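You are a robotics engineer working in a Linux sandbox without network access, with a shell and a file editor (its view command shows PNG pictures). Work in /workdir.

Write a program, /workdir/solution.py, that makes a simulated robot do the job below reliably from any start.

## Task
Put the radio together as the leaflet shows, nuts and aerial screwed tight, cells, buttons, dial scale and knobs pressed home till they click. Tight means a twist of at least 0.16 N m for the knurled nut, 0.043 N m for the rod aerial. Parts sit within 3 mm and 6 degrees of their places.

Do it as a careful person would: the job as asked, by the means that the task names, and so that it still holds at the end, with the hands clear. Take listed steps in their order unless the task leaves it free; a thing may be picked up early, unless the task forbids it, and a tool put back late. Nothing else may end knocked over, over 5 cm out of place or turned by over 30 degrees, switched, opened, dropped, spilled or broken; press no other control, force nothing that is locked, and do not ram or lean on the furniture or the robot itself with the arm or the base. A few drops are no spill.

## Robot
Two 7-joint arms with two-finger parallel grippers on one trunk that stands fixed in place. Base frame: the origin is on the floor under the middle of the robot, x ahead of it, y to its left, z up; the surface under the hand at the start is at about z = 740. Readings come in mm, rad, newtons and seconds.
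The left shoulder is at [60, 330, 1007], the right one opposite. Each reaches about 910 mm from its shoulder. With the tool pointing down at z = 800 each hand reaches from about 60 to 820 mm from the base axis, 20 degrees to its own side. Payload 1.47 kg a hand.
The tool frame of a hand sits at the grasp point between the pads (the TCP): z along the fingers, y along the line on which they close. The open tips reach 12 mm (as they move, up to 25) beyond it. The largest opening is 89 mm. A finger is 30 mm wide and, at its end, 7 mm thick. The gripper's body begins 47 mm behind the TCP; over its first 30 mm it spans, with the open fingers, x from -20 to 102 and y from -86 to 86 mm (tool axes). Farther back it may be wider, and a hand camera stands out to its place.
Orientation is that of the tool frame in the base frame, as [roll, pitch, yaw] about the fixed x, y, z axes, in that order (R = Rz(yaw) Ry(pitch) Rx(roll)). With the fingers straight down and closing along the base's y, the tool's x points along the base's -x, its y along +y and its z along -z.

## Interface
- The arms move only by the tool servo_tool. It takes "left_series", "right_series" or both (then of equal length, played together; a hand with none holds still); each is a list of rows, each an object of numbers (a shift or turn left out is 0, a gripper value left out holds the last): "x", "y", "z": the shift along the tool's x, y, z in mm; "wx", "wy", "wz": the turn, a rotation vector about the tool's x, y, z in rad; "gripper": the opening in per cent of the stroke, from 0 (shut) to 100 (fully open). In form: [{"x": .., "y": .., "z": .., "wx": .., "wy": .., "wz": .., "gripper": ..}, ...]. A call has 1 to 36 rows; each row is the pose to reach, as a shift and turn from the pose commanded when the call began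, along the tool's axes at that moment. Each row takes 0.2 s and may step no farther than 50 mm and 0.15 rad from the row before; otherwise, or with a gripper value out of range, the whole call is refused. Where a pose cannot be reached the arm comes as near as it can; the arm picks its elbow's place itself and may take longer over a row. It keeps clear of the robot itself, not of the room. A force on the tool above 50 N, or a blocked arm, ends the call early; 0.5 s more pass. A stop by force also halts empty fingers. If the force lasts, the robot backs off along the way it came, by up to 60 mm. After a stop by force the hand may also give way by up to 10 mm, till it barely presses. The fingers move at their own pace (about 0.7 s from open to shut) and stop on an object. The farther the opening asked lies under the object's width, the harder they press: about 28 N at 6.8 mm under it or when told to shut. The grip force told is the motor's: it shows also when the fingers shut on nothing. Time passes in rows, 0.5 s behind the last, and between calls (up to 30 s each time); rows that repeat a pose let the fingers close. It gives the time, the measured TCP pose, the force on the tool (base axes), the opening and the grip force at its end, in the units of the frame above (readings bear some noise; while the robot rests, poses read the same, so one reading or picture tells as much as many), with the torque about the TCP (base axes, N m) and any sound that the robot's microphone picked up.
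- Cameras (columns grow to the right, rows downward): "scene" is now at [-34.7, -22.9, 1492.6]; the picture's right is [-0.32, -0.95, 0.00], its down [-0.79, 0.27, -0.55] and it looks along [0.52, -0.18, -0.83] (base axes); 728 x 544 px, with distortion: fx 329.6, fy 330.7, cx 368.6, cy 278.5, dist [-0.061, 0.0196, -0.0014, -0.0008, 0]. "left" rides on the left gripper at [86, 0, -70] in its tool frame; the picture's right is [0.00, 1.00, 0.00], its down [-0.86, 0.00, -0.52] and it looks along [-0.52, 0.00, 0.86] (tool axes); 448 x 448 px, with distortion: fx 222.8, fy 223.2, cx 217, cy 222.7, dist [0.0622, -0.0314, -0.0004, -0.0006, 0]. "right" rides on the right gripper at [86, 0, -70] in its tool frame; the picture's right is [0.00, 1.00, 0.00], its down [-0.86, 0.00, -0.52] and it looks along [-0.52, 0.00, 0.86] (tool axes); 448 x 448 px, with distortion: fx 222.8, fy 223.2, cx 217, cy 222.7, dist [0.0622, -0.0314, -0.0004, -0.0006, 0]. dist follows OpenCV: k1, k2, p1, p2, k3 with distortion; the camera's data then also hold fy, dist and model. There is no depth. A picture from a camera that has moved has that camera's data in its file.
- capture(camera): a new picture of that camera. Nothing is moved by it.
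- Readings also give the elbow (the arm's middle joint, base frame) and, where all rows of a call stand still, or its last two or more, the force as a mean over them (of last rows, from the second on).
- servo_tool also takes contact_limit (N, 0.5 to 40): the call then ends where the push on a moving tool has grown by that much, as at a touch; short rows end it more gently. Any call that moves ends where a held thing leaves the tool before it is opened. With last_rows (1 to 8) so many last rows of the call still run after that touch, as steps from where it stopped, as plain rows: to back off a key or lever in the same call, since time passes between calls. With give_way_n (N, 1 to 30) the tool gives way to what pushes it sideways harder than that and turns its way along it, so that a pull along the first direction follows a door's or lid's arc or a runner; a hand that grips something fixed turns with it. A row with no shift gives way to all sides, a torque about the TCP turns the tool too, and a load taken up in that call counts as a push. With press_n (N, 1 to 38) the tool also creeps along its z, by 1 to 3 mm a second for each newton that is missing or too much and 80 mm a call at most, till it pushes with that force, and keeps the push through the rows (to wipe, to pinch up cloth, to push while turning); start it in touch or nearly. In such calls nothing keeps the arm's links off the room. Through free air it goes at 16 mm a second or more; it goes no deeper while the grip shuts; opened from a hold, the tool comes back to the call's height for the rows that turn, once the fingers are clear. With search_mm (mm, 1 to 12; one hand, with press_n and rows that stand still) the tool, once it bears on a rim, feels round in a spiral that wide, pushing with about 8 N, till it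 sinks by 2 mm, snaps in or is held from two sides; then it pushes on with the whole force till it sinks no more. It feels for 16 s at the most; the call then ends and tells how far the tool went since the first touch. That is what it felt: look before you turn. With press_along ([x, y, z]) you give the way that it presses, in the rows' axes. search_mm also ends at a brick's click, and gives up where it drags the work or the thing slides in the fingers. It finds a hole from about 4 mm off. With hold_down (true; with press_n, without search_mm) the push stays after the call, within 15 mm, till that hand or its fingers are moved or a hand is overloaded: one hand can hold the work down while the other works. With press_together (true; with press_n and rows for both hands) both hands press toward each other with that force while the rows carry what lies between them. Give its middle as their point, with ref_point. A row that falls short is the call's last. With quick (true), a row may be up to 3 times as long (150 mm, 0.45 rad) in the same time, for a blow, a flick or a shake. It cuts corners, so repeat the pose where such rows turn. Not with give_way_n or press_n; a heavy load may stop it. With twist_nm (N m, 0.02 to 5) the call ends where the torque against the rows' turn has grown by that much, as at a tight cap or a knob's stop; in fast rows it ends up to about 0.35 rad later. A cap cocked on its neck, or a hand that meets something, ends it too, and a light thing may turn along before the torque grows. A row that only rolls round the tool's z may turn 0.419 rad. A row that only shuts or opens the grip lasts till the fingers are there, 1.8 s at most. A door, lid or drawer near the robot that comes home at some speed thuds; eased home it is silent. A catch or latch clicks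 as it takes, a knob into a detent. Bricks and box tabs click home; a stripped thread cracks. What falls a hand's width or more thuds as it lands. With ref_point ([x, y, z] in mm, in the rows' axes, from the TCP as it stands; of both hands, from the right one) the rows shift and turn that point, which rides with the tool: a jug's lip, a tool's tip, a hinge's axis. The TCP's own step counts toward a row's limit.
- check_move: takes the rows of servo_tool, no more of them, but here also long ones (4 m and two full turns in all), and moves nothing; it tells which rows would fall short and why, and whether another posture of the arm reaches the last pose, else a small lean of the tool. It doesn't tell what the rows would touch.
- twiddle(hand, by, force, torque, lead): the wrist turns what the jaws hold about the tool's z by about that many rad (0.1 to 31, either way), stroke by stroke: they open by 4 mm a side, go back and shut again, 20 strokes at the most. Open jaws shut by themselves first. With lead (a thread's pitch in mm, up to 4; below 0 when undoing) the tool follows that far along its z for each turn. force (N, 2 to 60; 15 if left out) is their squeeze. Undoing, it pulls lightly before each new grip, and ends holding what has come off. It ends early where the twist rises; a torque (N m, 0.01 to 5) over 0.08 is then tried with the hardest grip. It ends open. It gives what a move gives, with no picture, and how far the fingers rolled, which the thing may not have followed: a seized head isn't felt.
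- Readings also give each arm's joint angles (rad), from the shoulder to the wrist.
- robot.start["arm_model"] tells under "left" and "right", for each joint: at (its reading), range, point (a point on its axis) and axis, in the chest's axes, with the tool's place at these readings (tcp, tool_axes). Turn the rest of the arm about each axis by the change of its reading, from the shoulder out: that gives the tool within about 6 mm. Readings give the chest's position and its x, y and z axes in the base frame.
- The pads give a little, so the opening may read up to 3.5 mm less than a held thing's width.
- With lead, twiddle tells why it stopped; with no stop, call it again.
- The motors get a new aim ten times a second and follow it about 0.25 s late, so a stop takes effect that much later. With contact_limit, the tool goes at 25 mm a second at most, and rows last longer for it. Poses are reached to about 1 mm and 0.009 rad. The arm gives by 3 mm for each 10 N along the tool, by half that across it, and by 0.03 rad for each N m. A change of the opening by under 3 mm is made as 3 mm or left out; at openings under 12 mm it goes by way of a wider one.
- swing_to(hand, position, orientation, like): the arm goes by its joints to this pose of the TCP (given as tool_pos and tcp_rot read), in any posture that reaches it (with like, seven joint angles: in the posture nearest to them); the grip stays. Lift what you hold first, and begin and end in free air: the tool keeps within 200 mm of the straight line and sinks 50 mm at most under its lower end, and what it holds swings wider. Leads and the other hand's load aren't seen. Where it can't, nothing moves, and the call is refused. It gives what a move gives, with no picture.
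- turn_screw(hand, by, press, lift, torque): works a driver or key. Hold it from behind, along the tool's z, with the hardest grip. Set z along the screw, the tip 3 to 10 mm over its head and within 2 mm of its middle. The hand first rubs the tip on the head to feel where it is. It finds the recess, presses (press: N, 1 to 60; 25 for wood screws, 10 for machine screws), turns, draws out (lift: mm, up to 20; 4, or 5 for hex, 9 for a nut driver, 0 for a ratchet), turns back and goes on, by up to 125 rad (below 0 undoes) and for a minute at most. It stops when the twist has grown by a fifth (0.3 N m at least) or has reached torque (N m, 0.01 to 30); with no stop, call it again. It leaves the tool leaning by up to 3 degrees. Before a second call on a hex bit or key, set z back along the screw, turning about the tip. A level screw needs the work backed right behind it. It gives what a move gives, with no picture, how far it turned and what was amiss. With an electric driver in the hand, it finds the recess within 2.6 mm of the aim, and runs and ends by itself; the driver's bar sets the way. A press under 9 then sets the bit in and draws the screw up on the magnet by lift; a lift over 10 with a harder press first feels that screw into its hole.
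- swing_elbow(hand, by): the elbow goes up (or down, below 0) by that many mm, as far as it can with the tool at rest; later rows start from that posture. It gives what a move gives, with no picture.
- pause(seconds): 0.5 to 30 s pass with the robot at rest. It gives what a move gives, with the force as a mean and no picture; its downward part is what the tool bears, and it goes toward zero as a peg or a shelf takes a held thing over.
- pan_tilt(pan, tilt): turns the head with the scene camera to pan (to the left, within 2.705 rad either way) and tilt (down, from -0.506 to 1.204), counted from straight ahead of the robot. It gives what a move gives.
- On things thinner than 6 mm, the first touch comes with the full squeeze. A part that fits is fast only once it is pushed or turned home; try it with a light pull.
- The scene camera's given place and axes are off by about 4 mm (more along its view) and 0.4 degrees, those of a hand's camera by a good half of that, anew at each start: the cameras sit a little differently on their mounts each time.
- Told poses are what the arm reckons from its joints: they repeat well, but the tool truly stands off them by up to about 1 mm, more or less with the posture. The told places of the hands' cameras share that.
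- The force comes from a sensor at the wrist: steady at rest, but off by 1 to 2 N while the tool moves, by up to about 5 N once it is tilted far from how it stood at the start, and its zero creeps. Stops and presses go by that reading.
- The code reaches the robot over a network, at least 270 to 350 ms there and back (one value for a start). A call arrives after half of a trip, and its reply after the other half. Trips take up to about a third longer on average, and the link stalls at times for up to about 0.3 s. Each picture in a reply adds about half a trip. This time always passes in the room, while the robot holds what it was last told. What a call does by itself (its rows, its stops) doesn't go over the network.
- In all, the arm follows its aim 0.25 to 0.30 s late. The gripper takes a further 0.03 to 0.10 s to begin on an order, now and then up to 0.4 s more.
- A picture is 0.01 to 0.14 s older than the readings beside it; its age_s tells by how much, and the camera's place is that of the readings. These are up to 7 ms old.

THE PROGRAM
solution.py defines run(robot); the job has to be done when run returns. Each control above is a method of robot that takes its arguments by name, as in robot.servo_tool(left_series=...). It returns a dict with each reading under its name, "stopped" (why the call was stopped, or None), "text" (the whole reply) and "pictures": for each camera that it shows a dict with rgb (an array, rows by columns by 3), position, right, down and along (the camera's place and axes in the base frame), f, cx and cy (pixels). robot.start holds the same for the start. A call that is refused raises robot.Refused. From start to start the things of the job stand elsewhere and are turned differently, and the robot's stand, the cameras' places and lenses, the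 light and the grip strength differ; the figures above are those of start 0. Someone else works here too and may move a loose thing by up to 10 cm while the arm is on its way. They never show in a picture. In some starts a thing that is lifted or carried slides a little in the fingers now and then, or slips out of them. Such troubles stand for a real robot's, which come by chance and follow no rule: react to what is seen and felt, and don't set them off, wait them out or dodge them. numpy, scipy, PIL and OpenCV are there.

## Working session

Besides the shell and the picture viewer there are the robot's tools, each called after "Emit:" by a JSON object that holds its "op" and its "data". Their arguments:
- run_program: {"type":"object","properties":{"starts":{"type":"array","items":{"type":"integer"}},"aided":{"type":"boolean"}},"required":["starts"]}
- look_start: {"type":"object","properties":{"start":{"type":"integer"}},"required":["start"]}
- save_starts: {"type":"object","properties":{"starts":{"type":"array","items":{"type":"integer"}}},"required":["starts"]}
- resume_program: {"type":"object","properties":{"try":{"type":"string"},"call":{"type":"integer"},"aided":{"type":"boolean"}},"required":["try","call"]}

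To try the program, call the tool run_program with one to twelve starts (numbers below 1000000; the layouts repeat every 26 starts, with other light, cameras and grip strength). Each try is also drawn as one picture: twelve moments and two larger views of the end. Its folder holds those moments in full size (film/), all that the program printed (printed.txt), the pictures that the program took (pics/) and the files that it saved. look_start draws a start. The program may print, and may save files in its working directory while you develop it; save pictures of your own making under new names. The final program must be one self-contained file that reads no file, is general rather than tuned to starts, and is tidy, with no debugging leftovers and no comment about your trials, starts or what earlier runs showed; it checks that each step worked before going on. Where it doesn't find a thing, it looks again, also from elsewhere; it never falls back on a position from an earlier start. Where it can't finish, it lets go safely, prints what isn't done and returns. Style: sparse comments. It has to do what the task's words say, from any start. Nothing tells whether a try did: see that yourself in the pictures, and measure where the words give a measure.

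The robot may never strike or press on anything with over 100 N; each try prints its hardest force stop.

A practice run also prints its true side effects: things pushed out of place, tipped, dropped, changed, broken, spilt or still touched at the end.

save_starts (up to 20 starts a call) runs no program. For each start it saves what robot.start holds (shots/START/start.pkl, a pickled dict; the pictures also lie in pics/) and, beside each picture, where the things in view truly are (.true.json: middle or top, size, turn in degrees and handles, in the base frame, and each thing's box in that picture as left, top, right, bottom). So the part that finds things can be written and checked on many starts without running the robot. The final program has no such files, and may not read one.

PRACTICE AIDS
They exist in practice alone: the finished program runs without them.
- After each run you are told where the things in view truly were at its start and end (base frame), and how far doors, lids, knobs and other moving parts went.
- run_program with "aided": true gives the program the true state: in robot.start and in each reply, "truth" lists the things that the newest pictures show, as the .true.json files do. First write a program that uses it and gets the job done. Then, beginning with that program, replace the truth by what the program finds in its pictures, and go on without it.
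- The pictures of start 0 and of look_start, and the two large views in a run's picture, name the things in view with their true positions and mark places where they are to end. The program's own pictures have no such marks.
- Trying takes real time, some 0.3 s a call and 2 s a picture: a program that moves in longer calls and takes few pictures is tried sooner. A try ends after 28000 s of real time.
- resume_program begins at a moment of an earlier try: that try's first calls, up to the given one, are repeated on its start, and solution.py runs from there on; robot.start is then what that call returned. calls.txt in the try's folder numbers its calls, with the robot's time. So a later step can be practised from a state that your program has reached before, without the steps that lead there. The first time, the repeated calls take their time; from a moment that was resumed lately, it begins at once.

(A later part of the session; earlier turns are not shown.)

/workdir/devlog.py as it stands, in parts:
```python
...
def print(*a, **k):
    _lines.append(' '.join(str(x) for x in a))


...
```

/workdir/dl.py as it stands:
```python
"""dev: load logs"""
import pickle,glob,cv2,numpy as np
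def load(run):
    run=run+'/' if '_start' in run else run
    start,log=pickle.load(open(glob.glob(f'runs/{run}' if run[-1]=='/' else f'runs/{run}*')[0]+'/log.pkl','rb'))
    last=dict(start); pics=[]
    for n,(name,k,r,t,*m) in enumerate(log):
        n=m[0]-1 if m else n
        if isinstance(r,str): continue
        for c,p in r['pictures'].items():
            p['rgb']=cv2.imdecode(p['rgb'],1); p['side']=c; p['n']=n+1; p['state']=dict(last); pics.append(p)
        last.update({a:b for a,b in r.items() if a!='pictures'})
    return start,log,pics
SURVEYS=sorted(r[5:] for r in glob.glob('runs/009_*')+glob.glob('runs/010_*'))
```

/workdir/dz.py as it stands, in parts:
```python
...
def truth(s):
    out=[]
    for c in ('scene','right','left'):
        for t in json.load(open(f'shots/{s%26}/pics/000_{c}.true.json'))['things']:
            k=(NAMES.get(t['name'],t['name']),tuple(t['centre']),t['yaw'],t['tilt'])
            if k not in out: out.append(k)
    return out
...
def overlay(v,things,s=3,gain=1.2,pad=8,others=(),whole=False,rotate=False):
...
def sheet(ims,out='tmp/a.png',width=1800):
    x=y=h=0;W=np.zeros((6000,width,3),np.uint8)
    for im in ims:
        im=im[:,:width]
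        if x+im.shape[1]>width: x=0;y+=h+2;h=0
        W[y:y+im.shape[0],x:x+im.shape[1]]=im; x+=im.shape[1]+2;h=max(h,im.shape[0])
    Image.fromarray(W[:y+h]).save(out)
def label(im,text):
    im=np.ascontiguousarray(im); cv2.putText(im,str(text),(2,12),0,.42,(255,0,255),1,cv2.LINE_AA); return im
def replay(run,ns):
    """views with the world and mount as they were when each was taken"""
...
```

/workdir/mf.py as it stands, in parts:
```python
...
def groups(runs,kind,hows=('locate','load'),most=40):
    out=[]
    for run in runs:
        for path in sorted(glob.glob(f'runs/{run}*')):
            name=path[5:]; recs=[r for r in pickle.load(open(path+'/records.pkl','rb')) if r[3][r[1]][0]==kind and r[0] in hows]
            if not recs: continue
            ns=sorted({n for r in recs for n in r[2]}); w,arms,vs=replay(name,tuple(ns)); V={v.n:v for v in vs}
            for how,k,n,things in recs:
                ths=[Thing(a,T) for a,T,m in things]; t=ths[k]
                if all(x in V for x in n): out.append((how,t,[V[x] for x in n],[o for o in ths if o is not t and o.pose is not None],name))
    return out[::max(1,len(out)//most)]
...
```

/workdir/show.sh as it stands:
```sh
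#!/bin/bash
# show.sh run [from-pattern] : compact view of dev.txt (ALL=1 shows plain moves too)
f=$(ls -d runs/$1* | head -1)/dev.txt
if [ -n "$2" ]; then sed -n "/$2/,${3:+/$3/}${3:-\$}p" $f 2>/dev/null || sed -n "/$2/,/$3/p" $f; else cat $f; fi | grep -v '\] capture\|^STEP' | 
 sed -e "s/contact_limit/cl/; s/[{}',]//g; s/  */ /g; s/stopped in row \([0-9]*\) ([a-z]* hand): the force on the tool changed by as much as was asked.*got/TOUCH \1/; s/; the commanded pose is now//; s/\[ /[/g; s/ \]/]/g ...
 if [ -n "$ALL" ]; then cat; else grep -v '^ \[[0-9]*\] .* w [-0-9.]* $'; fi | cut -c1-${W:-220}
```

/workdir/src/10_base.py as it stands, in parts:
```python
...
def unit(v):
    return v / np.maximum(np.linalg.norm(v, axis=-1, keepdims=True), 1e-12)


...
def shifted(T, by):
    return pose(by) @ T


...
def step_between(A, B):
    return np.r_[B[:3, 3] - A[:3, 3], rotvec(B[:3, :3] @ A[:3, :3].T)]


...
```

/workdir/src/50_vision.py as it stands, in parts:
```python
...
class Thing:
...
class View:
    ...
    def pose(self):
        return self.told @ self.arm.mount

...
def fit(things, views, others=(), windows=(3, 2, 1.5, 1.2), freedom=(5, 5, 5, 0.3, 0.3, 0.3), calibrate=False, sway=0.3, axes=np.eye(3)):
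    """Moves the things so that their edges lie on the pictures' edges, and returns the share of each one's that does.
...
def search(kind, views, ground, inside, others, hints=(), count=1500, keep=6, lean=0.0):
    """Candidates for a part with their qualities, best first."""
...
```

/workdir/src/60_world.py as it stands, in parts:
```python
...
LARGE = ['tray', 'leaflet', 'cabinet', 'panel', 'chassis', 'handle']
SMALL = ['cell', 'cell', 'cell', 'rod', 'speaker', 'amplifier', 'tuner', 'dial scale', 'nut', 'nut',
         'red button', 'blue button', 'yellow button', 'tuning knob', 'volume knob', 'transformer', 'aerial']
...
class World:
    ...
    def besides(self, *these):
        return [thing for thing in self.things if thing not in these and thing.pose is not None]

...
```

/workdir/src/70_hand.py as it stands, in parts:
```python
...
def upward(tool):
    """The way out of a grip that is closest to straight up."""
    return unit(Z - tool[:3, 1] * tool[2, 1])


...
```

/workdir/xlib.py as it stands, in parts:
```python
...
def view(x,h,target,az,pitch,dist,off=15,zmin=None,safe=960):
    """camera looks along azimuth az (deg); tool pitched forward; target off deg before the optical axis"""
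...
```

```bash
cd /workdir && W=260 ./show.sh 026_start9 '=== 11' '=== 13' | grep -v 'pause\|radio sea\|^ radio' ;  W=200 ./show.sh 026_start9 '=== 19' | grep -v 'pause\|radio sea\|^ radio'; grep -h "twist\|twidd" runs/025*/dev.txt | cut -c1-50,120-260 | tr '\n' ';' | sed 's/  */ /g'
```

```text
=== 11 nut at call 369
 locate nut True 0.82 [468.43 -9.14 754.58] moved [-0.22 -1.51 0.] tilt 0.0
 load 0.62 [-0.14 0.02 -0.12] free 0.7 [-1.61 0.07 1.36 -2.63 2.97 -0.01] 1.9
 load 0.69 [0.02 0. 0.01] free 0.69 [0.22 0.02 -0.2 -2.43 0.82 -0.1] 1.9
 at entry 0 0 [0.49 0.27 0.06 4. -2.03 0.27]
 down 0.7 [0.44 0.36 0.66 4. -2.03 0.27] [-2.4 -0.2 4.5]
 [391] 733.3 twidd r by: 30 lead: 1.0 torque: 0.16 [469.7 -274.8 877.2] F [-0.8 -0.3 0.5] w 32.4 fingers rolled: 18.326 | strokes: 7
 [392] 804.0 twidd r by: 30 lead: 1.0 torque: 0.16 [468.8 -274.4 874.4] F [-0.5 -0.2 -0.2] w 32.4 fingers rolled: 18.85 | strokes: 7
 [393] 836.1 twidd r by: 30 lead: 1.0 torque: 0.16 [468.8 -274.1 874.5] F [-0.6 -0.3 0.3] w 32.4 fingers rolled: 3.176 | strokes: 4 | stopped: the twist at the wrist rose to the torque asked for
 twist 0.103
 twist 0.11
 twist 0.11
 twist 0.127
 twist 0.143
 twist 0.133
 twist 0.14
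 twist 0.12
 twist 0.113
 twist 0.13
 inspect 0.63 0.68 [0.74 -1.07 -1.85 6.45 -3.52 3.29]
=== 12 nut at call 430
 fetch nut
 locate nut True 0.41 [769.68 66.98 746.58] moved [-0.1 -0.32 0.] tilt 0.0
 [442] 905.7 servo l 3 [770.8 66.4 810.9] F [0.3 0.6 0.5] w 0.0 stopped in row 3 (left hand): the held thing left the tool the measured one
nut: the nut slipped out of the left hand
 locate nut True 0.56 [763.61 99.21 746.58] moved [-6.53 32.52 -40.9] tilt 0.0
 fetch nut
 locate nut True 0.66 [763.36 98.95 746.58] moved [-0.25 -0.26 0.] tilt 0.0
 [459] 934.8 servo l 6 cl: 2.5 [360.3 -120.3 769.6] F [0.7 0.3 1.2] w 21.6 TOUCH 6
 locate nut True 0.7 [359.81 -120.68 746.58] moved [-0.12 -0.94 0.5] tilt 0.0
 load 0.25 [0.02 0.05 0.02] free 0.35 [-1.19 -0.04 3.78 -0.04 242.81 0.19] 1.2
 load 0.34 [-0.06 0.01 -0.05] free 0.36 [-3.29 -0.06 0.82 -0.01 214.27 -0.13] 1.0
 at entry 0 0 [-0.33 0.02 0.17 -2.41 -1.28 -1.34]
 down -1.6 [-0.11 -0.53 -1.63 -2.41 -1.28 -1.34] [-0.6 0. -0.1]
 [484] 991.1 twidd r by: 30 lead: 1.0 torque: 0.16 [400.2 -404.9 885.3] F [0.0 -0.1 0.7] w 0.0 fingers rolled: 2.793 | strokes: 2 | stopped: the grip shut on nothing
 [489] 997.6 servo r 2 [400.3 -404.7 885.3] F [-0.4 0.1 0.0] w 0.0 stopped in row 2 (right hand): the held thing left the tool the measured one
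 twist 0.0
 twist 0.0
 twist -0.007
 twist -0.007
 twist -0.013
 twist -0.013
 twist -0.013
 twist -0.013
 twist -0.01
 twist -0.023
 inspect 0.21 0.74 [0.39 -1.82 0.8 20.97 0.96 1.72]
=== 13 red button at call 521
=== 19 aerial at call 705
 locate aerial True 0.67 [658.27 -147.02 802.3] moved [0.16 0.12 0.] tilt 0.0
 load 0.52 [-0.24 -0.01 -0.23] free 0.54 [-0.09 -0.03 -0.35 1.07 5.55 -0.26] 0.6
 load 0.55 [-0.06 -0.05 -0.06] free 0.56 [0.14 -0.04 -0.11 0.58 5.32 -0.4] 0.6
 at entry 0 0 [-0.12 0.1 -0.42 -2.69 -2.2 0.12]
 [724] 1333.6 servo r 4 cl: 5 [439.7 -391.0 919.8] F [0.1 -0.2 0.4] w 8.8 TOUCH 4
 down -0.3 [-0.32 0.22 -0.32 -0.96 -1.2 0.11] [0.1 -0.2 0.4]
 [725] 1394.9 twidd r by: 30 lead: 1.0 torque: 0.043 [439.1 -390.9 917.6] F [0.3 -0.4 0.0] w 14.8 fingers rolled: 18.675 | strokes: 7
 [726] 1471.1 twidd r by: 30 lead: 1.0 torque: 0.043 [439.4 -391.5 915.3] F [0.1 -0.6 0.0] w 14.8 fingers rolled: 17.959 | strokes: 8 | stopped: the twist at the wrist rose to the torque asked for
 twist 0.047
 twist 0.037
 twist 0.053
 twist 0.053
 twist 0.053
 twist 0.053
 twist 0.063
 inspect 0.64 0.7 [-0.61 0.09 -1.57 1.21 -16.99 3.83]
The radio is put together.
 [765] 1617.8 twidd r {'by': 30, 'lead': 1.0, ngers rolled: 18.326 | strokes: 7; [766] 1678.3 twidd r {'by': 30, 'lead': 1.0, ngers rolled: 15.708 | strokes: 6; [767] 1709.8 twidd r {'by': 30, 'lead': 1.0, ngers rolled: 3.194 | strokes: 4 | stopped: the twist at the wrist rose to the torque asked for; twist 0.06; twist 0.057; twist 0.053; twist 0.04; twist 0.053; twist 0.06; twist 0.107;
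```

```bash
cd /workdir && cat > q.py <<'E'
from mf import *
ims=[]
for run,kind,hows,sel in (('026_start12','nut',('load','inspect'),slice(0,3)),('026_start9','nut',('load','inspect'),slice(3,6)),('026_start12','red button',('locate','load'),slice(0,3)),('026_start12','volume knob',('locate','load'),slice(0,3))):
    G=groups([run],kind,hows,1000)[sel]
    ims+=[label(overlay(vs[-1],[t],295,others=o,pad=22),f'{name[4:]} {vs[-1].n} {how}') for how,t,vs,o,name in G]
sheet(ims)
E
python3 q.py; W=200 ./show.sh 026_start12 '=== 13' | head -24
```

```text
=== 13 red button at call 504
 locate red button True 0.62 [347.57 -75.12 746.3] moved [-0.71 2.36 0.] tilt 0.0
 load 0.59 [-0.09 -0.02 -0.09] free 0.56 [-0.31 -0.05 -0.03 0.39 119.36 -0.55] -0.2
 radio 0.79 [0.24 0.02 0.41 -0.14]
 load 0.56 [0.02 0.09 0.02] free 0.56 [0.43 0.09 -0.37 -1.17 57.9 -0.34] -0.4
 radio 0.73 [-0.22 0.12 -0.14 0.82]
 at entry 0 0 [-0.1 0.65 0.19 -1.69 5.04 4.02]
 [525] 1062.3 servo r 4 cl: 5 [590.1 -311.2 877.2] F [-0.4 1.6 0.5] w 15.9 TOUCH 4
 down 5.0 [-0.22 0.72 4.99 -1.69 5.04 4.02] [-0.4 1.6 0.5]
 load 0.57 [0.01 0.02 0.] free 0.52 [0.51 -0. -0.59 -0.47 129.51 -0.16] -0.3
 radio 0.73 [0.04 -0.02 0.05 -0.28]
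 at entry 1.2 0 [0.26 1.69 -0.17 -1.68 -6.21 -6.66]
 [530] 1068.0 servo r 4 cl: 5 [591.0 -312.0 877.3] F [-0.6 1.8 0.5] w 15.9 TOUCH 4
 down 5.0 [0.36 1.72 5.03 -1.68 -6.21 -6.66] [-0.6 1.8 0.5]
 load 0.52 [-0.01 0.05 -0.01] free 0.51 [-0.06 0.02 -0.12 0.1 122.32 0.28] -0.3
 radio 0.74 [0.21 0.04 0.23 0.22]
 at entry -1.2 0 [-0.59 -1.27 -0.16 5.22 1.58 4.09]
 [535] 1073.7 servo r 4 cl: 5 [588.6 -311.1 877.4] F [-0.3 1.8 0.5] w 15.9 TOUCH 4
 down 4.9 [0.17 -1.01 4.94 5.22 1.58 4.09] [-0.3 1.8 0.5]
 load 0.55 [0.02 0.01 0.02] free 0.51 [0.16 -0.04 -0.2 -1.3 75.59 0.23] -0.3
 radio 0.74 [-0.22 -0.15 -0.25 -0.62]
 at entry 0 1 [0.99 0.13 -0.36 -1.54 1.36 -4.3]
 [540] 1079.3 servo r 4 cl: 5 [589.6 -312.1 877.2] F [-0.3 1.2 0.2] w 15.9 TOUCH 4
 down 4.9 [0.73 0.38 4.94 -3.54 1.37 -4.3] [-0.3 1.2 0.2]
```

View /workdir/tmp/a.png

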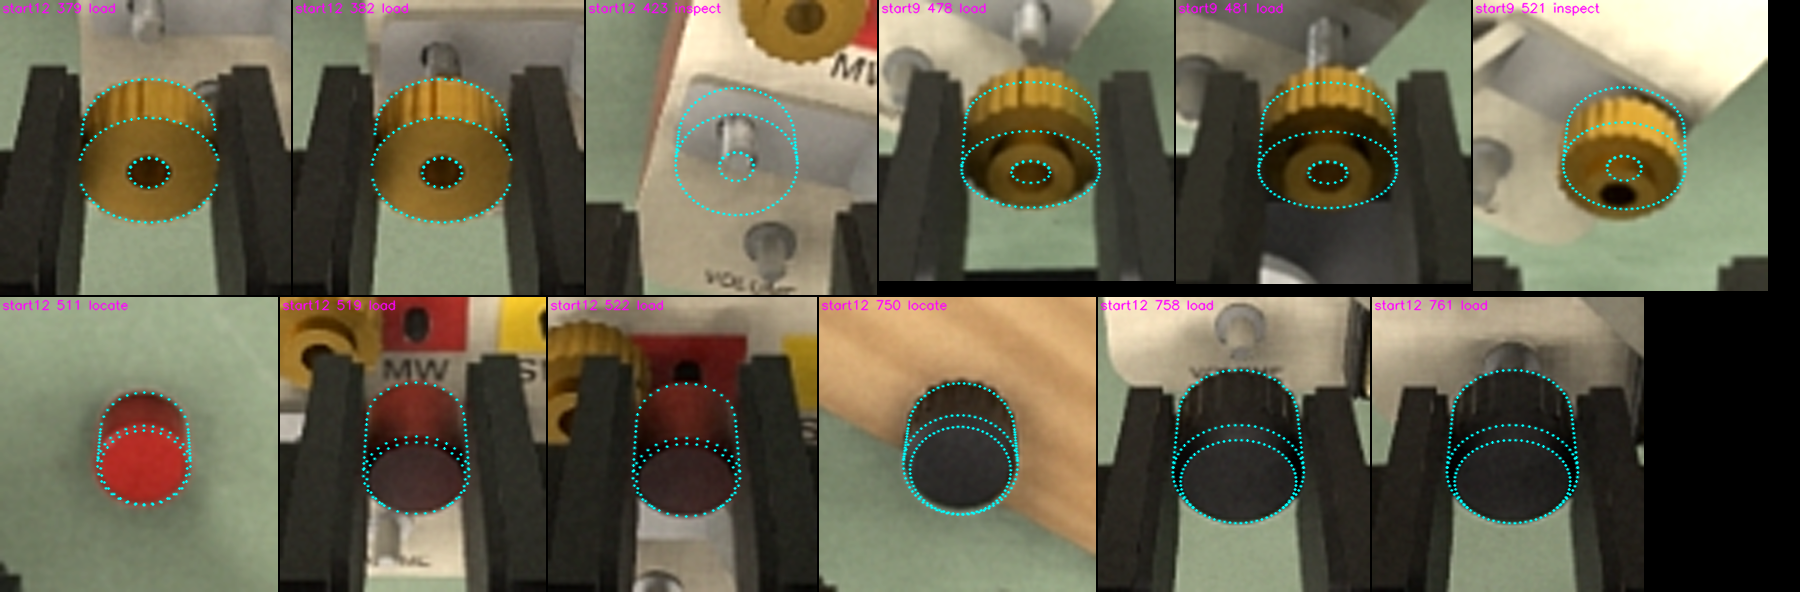

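```bash
cd /workdir && cat > q.py <<'E'
from mf import *
for s in range(26):
    odd=[f'{k[0]} {k[3]}' for k in truth(s) if abs(k[3]-(90 if k[0]=='speaker' else 0))>4]
    kinds=[k[0] for k in truth(s)]
    print(s,odd,'unseen:',[k for k in set(LARGE+SMALL)-{'tray','leaflet'} if kinds.count(k)<(LARGE+SMALL).count(k)])
G=groups(['026_start9'],'nut',('locate',),1000)
sheet([label(overlay(v,[t],295,others=o,pad=16),f'{name[4:]} {v.n} {how}') for how,t,vs,o,name in G for v in vs])
start,log=pickle.load(open('runs/026_start9/log.pkl','rb'))
print([(l[4],l[0][:2],l[2]['right_wrist_torque'][2]) for l in log if l[4]>=724 and l[0]!='capture'])
E
python3 q.py
```

```text
0 ['transformer 24'] unseen: ['tuning knob', 'dial scale', 'blue button', 'volume knob', 'aerial']
1 ['rod 22'] unseen: ['tuning knob', 'dial scale', 'blue button', 'volume knob', 'aerial']
2 [] unseen: ['tuning knob', 'dial scale', 'blue button', 'volume knob', 'aerial']
3 [] unseen: ['tuning knob', 'dial scale', 'blue button', 'volume knob', 'aerial']
4 [] unseen: ['tuning knob', 'dial scale', 'blue button', 'volume knob', 'aerial']
5 [] unseen: ['tuning knob', 'dial scale', 'blue button', 'volume knob', 'aerial']
6 ['speaker 85', 'rod 5'] unseen: ['tuning knob', 'dial scale', 'blue button', 'volume knob', 'aerial']
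7 ['yellow button 90'] unseen: ['tuning knob', 'dial scale', 'blue button', 'volume knob', 'aerial']
8 [] unseen: ['tuning knob', 'dial scale', 'blue button', 'volume knob', 'aerial']
9 ['cell 113'] unseen: ['tuning knob', 'dial scale', 'blue button', 'volume knob', 'aerial']
10 ['cell 13', 'nut 17'] unseen: ['tuning knob', 'dial scale', 'blue button', 'volume knob', 'aerial']
11 [] unseen: ['tuning knob', 'dial scale', 'blue button', 'volume knob', 'aerial']
12 [] unseen: ['tuning knob', 'dial scale', 'blue button', 'volume knob', 'aerial']
13 [] unseen: ['tuning knob', 'dial scale', 'blue button', 'volume knob', 'aerial']
14 [] unseen: ['tuning knob', 'dial scale', 'blue button', 'volume knob', 'aerial']
15 [] unseen: ['tuning knob', 'dial scale', 'blue button', 'volume knob', 'aerial']
16 ['rod 8'] unseen: ['tuning knob', 'dial scale', 'blue button', 'volume knob', 'aerial']
17 ['cell 12', 'nut 48', 'yellow button 90'] unseen: ['tuning knob', 'dial scale', 'blue button', 'volume knob', 'aerial']
18 ['speaker 98'] unseen: ['tuning knob', 'dial scale', 'red button', 'volume knob', 'aerial']
19 ['cell 32'] unseen: ['tuning knob', 'dial scale', 'blue button', 'volume knob', 'aerial']
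20 ['cell 22'] unseen: ['tuning knob', 'dial scale', 'yellow button', 'volume knob', 'aerial']
21 ['transformer 19'] unseen: ['tuning knob', 'dial scale', 'blue button', 'volume knob', 'aerial']
22 [] unseen: ['tuning knob', 'dial scale', 'blue button', 'volume knob', 'aerial']
23 ['speaker 82'] unseen: ['tuning knob', 'dial scale', 'blue button', 'volume knob', 'aerial']
24 [] unseen: ['tuning knob', 'dial scale', 'blue button', 'volume knob', 'aerial']
25 ['nut 46'] unseen: ['tuning knob', 'dial scale', 'blue button', 'volume knob', 'aerial']
[(724, 'se', -0.01), (725, 'tw', -0.02), (726, 'tw', -0.02), (727, 'se', -0.02), (728, 'pa', -0.02), (729, 'pa', -0.02), (730, 'se', -0.03), (731, 'se', 0.04), (732, 'pa', 0.02), (733, 'pa', 0.02), (734, 'se', 0.04), (735, 'pa', 0.02), (736, 'pa', -0.01), (737, 'se', 0.05), (738, 'pa', 0.03), (739, 'pa', 0.02), (740, 'se', 0.05), (741, 'pa', 0.03), (742, 'pa', 0.02), (743, 'se', 0.05), (744, 'pa', 0.03), (745, 'pa', 0.02), (746, 'se', 0.05), (747, 'pa', 0.03), (748, 'pa', 0.02), (749, 'se', 0.06), (750, 'pa', 0.04), (751, 'pa', 0.03), (752, 'se', -0.02), (753, 'se', -0.03), (755, 'se', -0.02), (756, 'sw', -0.03)]
```

View /workdir/tmp/a.png

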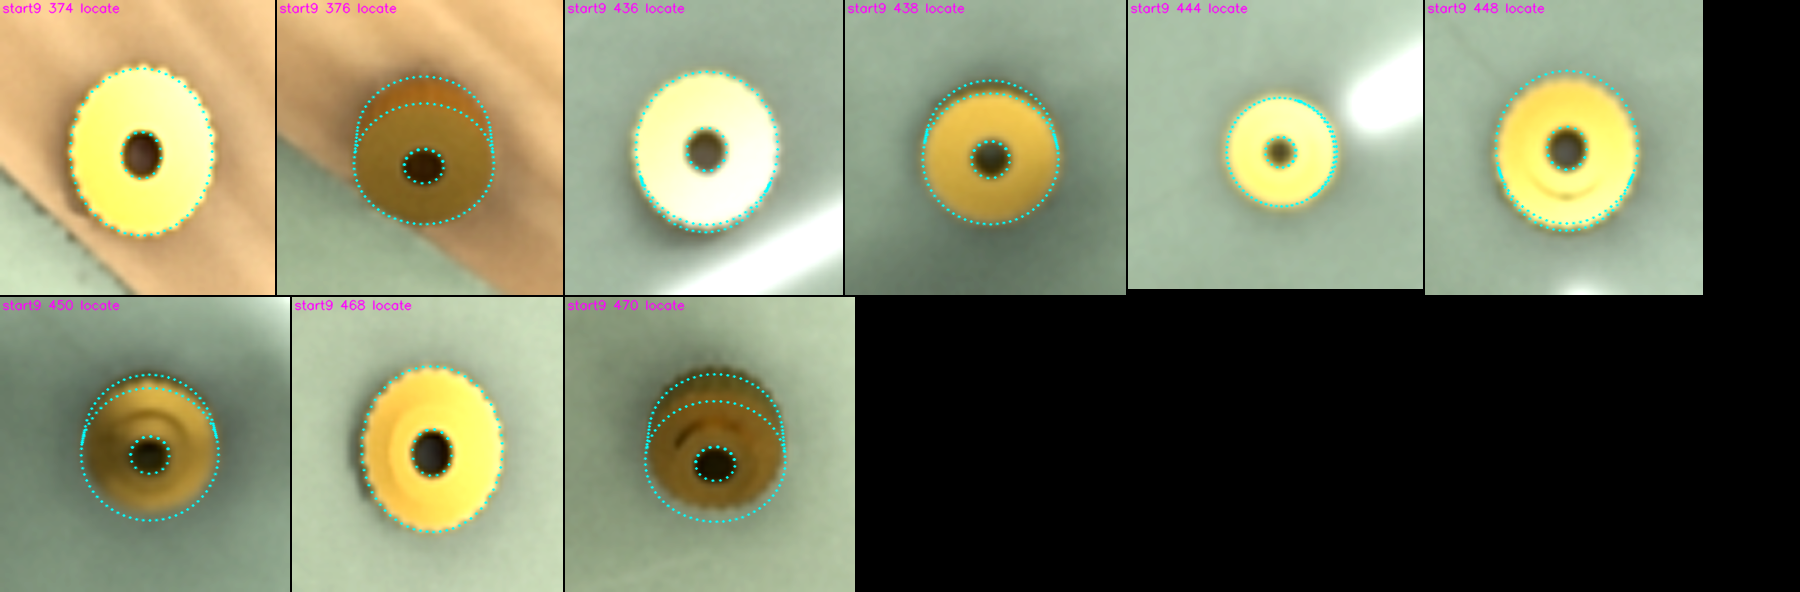

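```bash
cd /workdir && ALL=1 W=150 ./show.sh 026_start4 '=== 2' | grep -v 'radio\|at entry' | sed -n '9,45p'; python3 - <<'E'
import pickle
start,log=pickle.load(open('/workdir/runs/026_start12/log.pkl','rb'))
print([(l[0][:2],l[2]['right_wrist_torque'][2]) for l in log if 467<=l[4]<=503 and l[0]!='capture'])
E
```

```text
 [183] 336.5 servo r 1 g20 [654.2 -12.5 854.4] F [0.7 -0.5 0.5] w 20.0 
 [184] 338.6 servo r 6 cl: 5 [655.5 -12.5 826.6] F [0.4 -0.9 0.4] w 20.0 
 [185] 340.2 servo r 2 g0 [655.5 -12.5 826.5] F [0.4 -0.9 0.5] w 1.6 
 [186] 341.7 servo r 3 [653.0 -13.2 865.7] F [0.5 -0.6 -0.2] w 1.6 
 [187] 344.1 servo r 3 [652.9 -12.8 959.2] F [0.2 -0.9 0.8] w 1.6 
 [188] 347.0 swing r [557.7 -360.2 960.2] F [0.6 -0.4 0.2] w 1.6 
 [189] 348.1 servo r 1 [557.9 -360.1 945.7] F [-0.2 -0.6 0.4] w 1.6 
 load 0.49 [0. -0.32 -0.01] free 0.55 [1.21 -0.47 2.81 -3.23 -98.21 11.01] 0.9
 [191] 349.8 servo r 1 [559.3 -364.5 943.4] F [-0.1 -0.8 0.2] w 1.6 
 [192] 353.8 servo r 16 cl: 4 [558.8 -365.2 864.0] F [0.5 -0.8 0.4] w 1.6 
 load 0.56 [0.01 -0.05 0.01] free 0.57 [1.77 -0.06 -0.17 -0.65 94.12 3.08] 1.2
 [194] 355.5 servo r 1 [558.7 -365.4 861.2] F [0.4 -0.5 0.7] w 1.6 
 [195] 356.6 servo r 1 [558.8 -365.4 861.3] F [0.4 -0.6 0.6] w 1.6 
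 [196] 359.9 servo r 16 cl: 5 [558.9 -365.8 843.7] F [0.6 -0.9 1.1] w 1.6 TOUCH 12
 down 11.8 [-0.32 0.05 11.84 -1.34 -3.59 1.03] [0.6 -0.9 1.1]
 [197] 361.7 servo r 5 [559.4 -366.3 864.1] F [0.4 -0.5 0.3] w 1.6 
 load 0.58 [-0.01 -0.02 -0.01] free 0.6 [0.19 -0.03 -0.33 1.07 -12.09 1.38] 0.8
 [199] 364.4 servo r 2 [557.8 -364.9 861.4] F [0.3 -1.2 0.3] w 1.6 
 [200] 365.5 servo r 1 [558.1 -363.5 861.7] F [-0.1 -1.1 0.4] w 1.6 
 [201] 367.7 servo r 16 cl: 5 [558.3 -363.6 854.2] F [0.5 -0.7 1.3] w 1.6 TOUCH 7
 down 21.9 [-1. 0.02 22.04 0.01 3.22 -0.65] [0.5 -0.7 1.3]
 [202] 369.2 servo r 3 [558.7 -363.8 864.6] F [0.1 -0.9 0.6] w 1.6 
 load 0.56 [0.01 -0.02 0.01] free 0.57 [1.79 -0.01 -0.23 -0.17 88.63 1.36] 1.1
 [204] 371.1 servo r 2 [559.2 -365.9 861.2] F [0.1 -0.9 0.6] w 1.6 
 [205] 374.3 servo r 16 cl: 5 [559.4 -365.8 844.0] F [0.2 -0.8 1.3] w 1.6 TOUCH 12
 down 12.1 [1.42 0.56 12.02 -2.65 0.72 -1.11] [0.2 -0.8 1.3]
 [206] 376.2 servo r 5 [558.8 -365.8 864.5] F [0.4 -0.4 0.5] w 1.6 
 load 0.58 [-0. 0.01 -0.] free 0.57 [-0.13 -0.01 -3.53 -3.37 244.12 1.62] 1.0
 [208] 378.0 servo r 2 [558.7 -363.1 862.2] F [0.1 -0.8 0.7] w 1.6 
 [209] 379.1 servo r 1 [559.3 -363.4 861.7] F [0.5 -0.8 0.6] w 1.6 
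 [210] 380.9 servo r 16 cl: 5 [560.3 -363.3 858.3] F [0.0 -0.8 1.7] w 1.6 TOUCH 5
 down 26.2 [0. 1.85 26.18 6.44 -0.68 -3.63] [0. -0.8 1.7]
 [211] 382.2 servo r 2 [558.8 -363.0 864.9] F [0.5 -0.7 0.5] w 1.6 
 load 0.59 [0.01 -0.01 0.01] free 0.59 [1.91 0.01 -0.18 -0.76 90.54 1.99] 0.8
 [213] 384.1 servo r 2 [556.6 -364.6 861.4] F [0.4 -0.9 1.0] w 1.6 
 [214] 385.2 servo r 1 [556.6 -364.5 861.5] F [0.6 -1.0 0.9] w 1.6 
 [215] 387.4 servo r 16 cl: 5 [557.8 -364.1 854.0] F [0.3 -1.7 1.2] w 1.6 TOUCH 7
[('tw', -0.01), ('se', -0.01), ('pa', 0.0), ('pa', -0.01), ('se', 0.0), ('se', 0.17), ('pa', 0.05), ('pa', 0.07), ('se', 0.19), ('pa', 0.12), ('pa', 0.06), ('se', 0.16), ('pa', 0.06), ('pa', 0.03), ('se', 0.22), ('pa', 0.05), ('pa', 0.02), ('se', 0.2), ('pa', 0.1), ('pa', 0.08), ('se', 0.18), ('pa', 0.08), ('pa', 0.1), ('se', 0.25), ('pa', 0.15), ('pa', 0.05), ('se', 0.21), ('pa', 0.09), ('pa', 0.11), ('se', 0.17), ('pa', 0.11), ('pa', 0.07), ('se', 0.16), ('pa', 0.1), ('pa', 0.05), ('se', -0.02), ('se', -0.03)]
```

```bash
cd /workdir && ALL=1 W=130 ./show.sh 026_start4 '=== 2' | grep -v 'radio sea\|at entry\|load' | sed -n '68,100p'; ALL=1 W=150 ./show.sh 026_start6 '=== 1' | grep -v 'radio sea\|at entry\|load' | sed -n '1,24p'
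```

```text
 [233] 415.8 servo r 5 [556.9 -366.5 864.1] F [0.0 -0.9 0.5] w 1.6 
 radio 0.64 [-1.38 -0.13 0.34 -4.35]
 [235] 417.7 servo r 2 [554.9 -364.9 861.9] F [0.3 -0.9 0.6] w 1.6 
 [236] 420.0 servo r 16 cl: 5 [555.1 -364.9 853.9] F [0.2 -0.7 1.2] w 1.6 TOUCH 7
 down 21.6 [-0.77 -1.35 21.7 -0.56 2.21 6.25] [0.2 -0.7 1.2]
 [237] 421.4 servo r 3 [554.9 -364.8 865.5] F [0.2 -1.0 0.3] w 1.6 
 radio 0.61 [-0.03 0.04 -0.12 -0.29]
 [239] 423.4 servo r 2 [557.9 -365.7 861.4] F [0.2 -1.2 0.8] w 1.6 
 [240] 426.6 servo r 16 cl: 5 [558.1 -366.2 844.0] F [0.3 -1.3 1.7] w 1.6 TOUCH 12
 down 12.0 [1.18 1.25 11.9 0.74 1.26 -2.79] [0.3 -1.3 1.7]
 [241] 428.5 servo r 5 [557.6 -366.6 864.3] F [0.4 -1.1 -3.1] w 1.6 
amplifier: the amplifier does not go in
 [242] 430.0 servo r 3 [555.9 -365.2 948.8] F [0.4 -1.1 -3.1] w 1.6 
 radio 0.17 [0. 0. 0. -0.]
amplifier: the radio is not where it was
 [244] 432.8 servo r 1 [556.0 -365.1 959.1] F [0.4 -1.1 -3.0] w 1.6 
 [245] 434.2 servo r 1 [556.1 -365.1 959.8] F [0.7 -1.1 -3.0] w 1.6 
 [246] 437.1 swing r [360.6 -37.7 960.1] F [0.8 -1.0 -3.3] w 1.6 
 [247] 438.8 servo r 4 [362.6 -37.0 852.8] F [0.6 -1.4 0.8] w 1.6 
 [248] 439.9 servo r 1 [362.7 -36.9 834.6] F [2.1 -1.1 5.7] w 1.6 
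 [249] 441.3 servo r 8 cl: 2.5 [361.3 -37.3 833.1] F [0.0 -1.7 0.0] w 1.6 TOUCH 3
 [250] 442.8 servo r 2 g18 [361.7 -37.0 833.1] F [0.7 -1.3 0.6] w 18.0 
 [251] 444.3 servo r 3 [361.2 -37.3 899.8] F [0.9 -1.0 0.3] w 18.0 
 [252] 445.4 servo r 1 [363.2 -25.1 923.1] F [0.4 -1.3 1.0] w 18.0 
 locate amplifier False 0.54 [359.77 -30.26 787.14] moved [0. 0. 0.] tilt 0.2
 [254] 449.1 swing r [365.0 -33.7 923.0] F [0.1 -1.2 0.6] w 18.0 
 locate amplifier False 0.54 [359.77 -30.26 787.14] moved [0. 0. 0.] tilt 0.2
 [256] 454.9 swing r [354.4 -27.5 923.1] F [0.5 -1.0 0.5] w 18.0 
 locate amplifier True 0.44 [358.13 -29.75 787.15] moved [-1.64 0.52 0.01] tilt 4.0
 [258] 457.4 servo r 1 g30 [354.5 -27.5 923.1] F [0.3 -0.8 0.4] w 30.1 
 [259] 460.1 swing r [406.7 -112.9 894.7] F [0.9 -0.9 0.5] w 30.1 
 [261] 462.7 servo r 6 [257.2 -32.7 882.4] F [0.8 -0.9 1.0] w 30.1 
 [263] 465.0 servo r 4 [354.0 -33.1 878.7] F [0.7 -1.0 1.1] w 30.1 
=== 1 speaker at call 74
 [75] 152.5 servo l 1 g44 [300.3 430.1 1060.0] F [0.1 0.1 -0.5] w 43.9 
 [76] 153.7 servo r 1 [532.3 -260.0 899.9] F [-0.1 -0.3 -0.1] w 16.8 
 [77] 156.9 swing r [330.0 -639.6 1060.4] F [-0.2 -0.2 -0.2] w 17.2 
 [78] 159.1 swing l [534.9 266.7 1041.7] F [0.1 0.3 -0.1] w 43.9 
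 [79] 161.0 swing l [578.4 -54.1 869.1] F [0.0 0.4 -0.8] w 43.9 
 [80] 162.1 servo l 1 [579.4 -53.7 867.9] F [0.2 0.2 -0.3] w 43.9 
 [82] 163.7 servo l 1 [580.1 -53.8 870.4] F [0.4 0.1 -0.5] w 43.9 
 [83] 165.3 swing l [578.6 -115.7 869.4] F [0.1 0.2 -0.7] w 43.9 
 [84] 166.6 servo l 2 [590.6 -125.4 837.2] F [0.1 0.2 -0.1] w 43.9 
 locate speaker True 0.82 [593.63 -126.75 760.28] moved [3.36 0.18 0.2] tilt 5.4
 fetch speaker
 [86] 169.3 servo r 1 g44 [330.1 -639.8 1060.1] F [0.2 -0.3 -0.1] w 43.9 
 [87] 170.4 servo l 1 [578.5 -114.7 866.9] F [0.0 0.3 -1.7] w 43.9 
 [88] 172.6 swing l [557.9 254.2 1067.1] F [0.3 0.1 -0.1] w 43.9 
 [89] 174.7 swing l [299.0 429.7 1059.5] F [0.0 -0.1 -0.1] w 43.9 
 [90] 177.2 swing r [606.2 -205.3 870.3] F [0.1 -0.2 -0.6] w 43.9 
 [91] 178.4 servo r 1 [605.2 -206.8 860.9] F [0.0 -0.2 -0.2] w 43.9 
 [93] 180.4 servo r 3 [595.0 -132.6 836.4] F [0.0 -0.1 0.0] w 43.9 
 locate speaker True 0.81 [590.96 -128.93 759.03] moved [-2.66 -2.18 -1.24] tilt 4.9
 [95] 183.4 servo r 1 g44 [591.9 -129.4 814.8] F [-0.2 -0.1 -0.5] w 43.9 
 [96] 186.2 servo r 6 cl: 5 [591.4 -129.6 787.6] F [0.0 -0.4 -0.2] w 43.9 
 [97] 187.9 servo r 2 g0 [591.3 -129.6 787.4] F [-0.3 -0.5 -0.2] w 26.0 
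 [98] 189.6 servo r 3 [591.2 -129.5 827.7] F [0.0 -0.1 -0.7] w 26.0 
```

```bash
cd /workdir && cat > q.py <<'E'
from dz import *
rows={}
for path in sorted(glob.glob('runs/026*')):
    name=path[5:]; recs=[r for r in pickle.load(open(path+'/records.pkl','rb')) if r[0]=='load']
    first={}
    for r in recs: first.setdefault(r[1],r)
    for k,r in first.items():
        w,arms,(view,)=replay(name,tuple(r[2])); thing=w.things[k]; others=w.besides(thing); y=view.tool[:3,1]
        def attempt(T,along,freedom,windows=(3,2,1.5,1.2)):
            seen=Thing(thing.kind,T); q=fit([seen],[view],others,windows,freedom,sway=.02,axes=np.c_[np.cross(y,along),y,along])[0]
            M=pose(thing.shape.middle); return q,step_between(inv(view.tool)@thing.pose@M,inv(view.tool)@seen.pose@M)
        sight=thing.middle-view.pose[:3,3]; sight=unit(sight-y*(sight@y)); down=-upward(view.tool)
        kept=attempt(thing.pose,sight,(.15,.15,.02,.002,.001,.002))
        sunk=max((attempt(shifted(thing.pose,down*s),down,(.03,.15,2,.002,.001,.002)) for s in (2.5,5,8)),key=lambda a:a[0])
        free=attempt(thing.pose,down,(2,.3,3,.01,.1,.01),(8,6,5,4,3,2,1.5,1.2))
        rows.setdefault(thing.kind,[]).append(f'{name[9:]}: {kept[0]:.2f} {kept[1][0]:.1f} S{sunk[0]-kept[0]:+.2f} {sunk[1][2]:.1f} F{free[0]-kept[0]:+.2f} {free[1][0]:.1f},{free[1][2]:.1f},{free[1][4]*1e3:.0f}')
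for k,v in rows.items(): print(k,' | '.join(v[:9]))
E
python3 q.py
```

```text
transformer 10: 0.56 -0.0 S-0.00 -0.1 F+0.03 1.2,-1.2,12 | 12: 0.64 0.2 S+0.06 0.9 F+0.07 -0.2,1.0,-11 | 4: 0.71 0.1 S+0.01 0.3 F+0.07 -0.6,0.8,-21 | 5: 0.76 -0.0 S-0.00 -0.1 F+0.05 -0.6,0.4,-18 | 6: 0.34 0.0 S+0.29 3.3 F+0.33 -0.1,3.2,31 | 7: 0.45 0.1 S+0.05 1.0 F+0.14 1.1,-0.9,41 | 8: 0.56 -0.1 S-0.01 -0.5 F+0.07 -0.9,0.7,15 | 9: 0.67 -0.1 S-0.01 -0.3 F+0.04 -0.8,0.6,3
speaker 10: 0.54 -0.3 S-0.22 1.6 F+0.12 0.8,-0.8,31 | 12: 0.54 -0.4 S-0.20 1.2 F+0.16 0.9,-1.2,30 | 4: 0.64 -0.7 S-0.30 1.0 F+0.11 0.5,-1.4,21 | 5: 0.58 0.3 S-0.04 0.6 F+0.05 0.6,-0.3,-28 | 7: 0.75 -0.3 S-0.43 3.5 F+0.07 0.0,-0.6,8 | 8: 0.77 -0.2 S-0.48 2.4 F+0.00 -0.2,-0.2,1 | 9: 0.52 -0.3 S-0.17 1.2 F+0.21 1.1,-1.4,27
amplifier 10: 0.57 0.0 S+0.02 1.6 F+0.02 0.5,1.2,-15 | 12: 0.63 0.0 S-0.02 4.6 F-0.00 2.1,2.3,85 | 4: 0.53 -0.0 S-0.03 4.4 F+0.03 1.0,0.3,-58 | 5: 0.53 0.0 S+0.01 0.9 F+0.01 0.5,0.6,10 | 7: 0.60 0.0 S-0.00 3.8 F+0.03 2.2,2.3,84 | 8: 0.51 0.0 S+0.00 7.3 F+0.02 0.9,-0.7,173 | 9: 0.59 0.0 S-0.01 0.5 F-0.02 0.0,0.2,-8
tuner 10: 0.67 0.0 S-0.02 2.5 F+0.01 0.1,0.1,8 | 12: 0.69 -0.0 S-0.02 2.7 F+0.04 -0.0,0.4,-9 | 5: 0.54 -0.0 S-0.00 -0.0 F+0.04 -0.0,0.0,-9 | 7: 0.62 0.0 S-0.00 1.7 F+0.12 -0.5,-4.2,161 | 8: 0.62 0.0 S+0.01 0.9 F+0.06 -0.2,1.8,-16 | 9: 0.67 0.0 S-0.00 0.4 F+0.02 0.6,0.2,-29
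cell 10: 0.64 0.1 S-0.00 0.2 F+0.06 0.7,-0.3,18 | 10: 0.48 -0.4 S+0.06 -1.0 F+0.24 1.0,-1.9,30 | 10: 0.64 0.3 S-0.00 0.7 F+0.14 0.9,-0.1,25 | 12: 0.65 0.0 S-0.00 0.0 F+0.02 0.3,-0.2,11 | 12: 0.62 0.1 S-0.01 0.1 F+0.07 0.8,-0.6,16 | 12: 0.55 0.4 S-0.00 1.0 F+0.22 1.4,-0.3,32 | 5: 0.54 -0.1 S+0.00 -0.4 F+0.05 0.1,-0.4,17 | 5: 0.46 -0.1 S+0.01 -0.4 F+0.13 1.6,-1.7,31 | 5: 0.52 0.1 S+0.00 0.3 F+0.18 0.5,-0.2,33
rod 10: 0.60 -0.0 S+0.01 -0.3 F+0.04 -0.6,0.6,-16 | 12: 0.69 -0.2 S-0.01 -0.5 F+0.02 -0.8,0.4,-17 | 5: 0.48 -0.1 S+0.00 -0.2 F+0.07 -1.2,1.4,-20 | 7: 0.64 -0.2 S+0.02 -0.8 F+0.03 -0.3,-0.4,-6 | 8: 0.40 -0.0 S-0.10 8.2 F+0.17 -0.5,-1.7,0 | 9: 0.44 0.2 S+0.18 2.5 F+0.20 -0.1,2.5,-10
cabinet 10: 0.69 0.2 S-0.25 3.9 F+0.07 0.1,0.6,-0 | 12: 0.63 -0.6 S-0.11 3.9 F+0.10 -0.7,0.2,-1 | 9: 0.23 0.0 S+0.48 7.8 F+0.29 -0.5,3.5,0
panel 10: 0.58 0.4 S+0.13 1.0 F+0.14 0.1,1.0,1 | 12: 0.68 -0.3 S-0.03 -0.0 F+0.06 -0.5,0.2,-2 | 9: 0.71 0.0 S+0.00 0.1 F+0.01 -0.0,0.1,-2
handle 12: 0.51 0.2 S+0.03 0.6 F+0.04 -0.2,1.8,9 | 9: 0.36 0.0 S+0.14 4.4 F+0.16 -0.1,4.5,-4
nut 12: 0.50 -0.3 S-0.22 7.5 F+0.16 -2.3,1.4,-2 | 12: 0.46 0.3 S+0.15 1.2 F+0.21 -1.2,2.3,-3 | 9: 0.59 -0.2 S-0.01 -0.5 F+0.12 -1.6,1.2,3 | 9: 0.25 -0.0 S+0.26 3.9 F+0.10 -1.1,3.6,244
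red button 12: 0.61 0.1 S+0.00 0.3 F-0.05 -0.0,0.2,119 | 9: 0.51 -0.0 S-0.00 0.0 F+0.07 -0.5,0.3,131
yellow button 12: 0.51 0.3 S+0.05 0.9 F+0.05 0.4,0.5,4 | 9: 0.47 -0.1 S+0.02 -0.3 F+0.01 0.2,-0.7,40
blue button 12: 0.56 -0.1 S-0.22 1.1 F+0.05 0.8,-1.2,-7 | 9: 0.54 -0.1 S+0.01 -0.3 F-0.00 0.2,-0.5,-24
dial scale 12: 0.75 -0.2 S-0.32 7.8 F+0.03 -0.7,0.3,1 | 9: 0.69 -0.2 S-0.29 1.3 F+0.00 0.0,-0.4,2
volume knob 12: 0.46 0.2 S+0.09 1.1 F+0.23 -1.2,2.5,30 | 9: 0.35 0.4 S+0.20 1.7 F+0.35 -1.3,3.3,28
tuning knob 9: 0.48 0.1 S+0.03 0.4 F+0.15 -0.7,1.5,22
aerial 9: 0.54 -0.2 S-0.16 2.2 F-0.00 -0.2,-0.2,4
```

```bash
cd /workdir && python3 - <<'E'
import pickle,glob,re
start,log=pickle.load(open('/workdir/runs/026_start12/log.pkl','rb'))
for l in log:
    if l[4] in (386,467): print({k:v for k,v in l[2].items() if not k.startswith(('left_','right_','chest','head','text'))})
    if l[0]=='servo_tool' and 'snap' in l[2]['text'] and l[4]<260: print({k:v for k,v in l[2].items() if not k.startswith(('left_','right_','chest','head','text'))})
for d in sorted(glob.glob('runs/026*')):
    out=[]
    for l in open(d+'/dev.txt'):
        w=l.split()
        if l.startswith('==='): k=w[2][:4]
        if 'pressing from' in l: out.append(f'| {k} {float(w[2]):.1f}')
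        if l.startswith('  pressed'): out.append(f'{w[1]}:{float(w[2]):.1f}')
        if 'heard' in l: out.append(re.search(r'heard: ([a-z, ]*)',l)[1].strip())
    if out: print(d[14:],' '.join(out))
E
```

```text
{'stopped': None, 'clock': 362.4, "right joints allow a turn about the tool's z of": [2.094, -5.411], 'heard': 'snap', 'pictures': {}}
{'stopped': None, 'clock': 410.9, "right joints allow a turn about the tool's z of": [2.094, -5.236], 'heard': 'snap', 'pictures': {}}
{'stopped': None, 'clock': 465.8, "right joints allow a turn about the tool's z of": [5.411, -2.094], 'heard': 'snap', 'pictures': {}}
{'stopped': 'the grip shut on nothing', 'clock': 706.6, 'fingers rolled': 2.618, 'strokes': 2, 'pictures': {}}
{'stopped': 'the twist at the wrist rose to the torque asked for', 'clock': 983.4, 'fingers rolled': 3.56, 'strokes': 4, 'pictures': {}}
10 | cell 7.3 18:1.3 snap 28:-0.3 | cell 7.3 snap 18:0.1 | cell 7.3 18:3.4 snap 28:-0.3
12 | cell 8.0 snap 18:1.2 | cell 7.4 snap 18:-0.0 | cell 7.6 18:4.1 snap 28:-0.2 | red 0.8 18:0.3 snap 28:-0.5 | yell 0.8 18:0.3 snap 28:-0.4 | blue 0.8 snap 18:-0.7 | dial 1.3 18:1.0 snap 28:-0.1 | volu 1.6 18:1.1 snap 28:0.0
4 thud
5 | cell 8.3 snap 18:0.8 | cell 7.2 snap 18:-0.5 | cell 7.9 snap 18:0.4
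7 | cell 8.6 snap 18:0.2 | cell 7.9 snap 18:0.8 | cell 7.6 snap 18:0.3
8 | cell 7.0 snap 18:0.0 | cell 8.0 snap 18:0.1 | cell 7.3 snap 18:0.7
9 | cell 7.5 snap 18:0.3 | cell 7.9 snap 18:0.2 | cell 8.9 snap 18:0.8 | red 0.7 18:-0.1 snap 28:-0.9 | yell 0.7 snap 18:-0.9 | blue 0.7 snap 18:-0.6 | dial 1.4 snap 18:-0.2 | volu 1.3 18:0.9 snap 28:0.1 | tuni 1.6 18:1.2 snap 28:0.1
```

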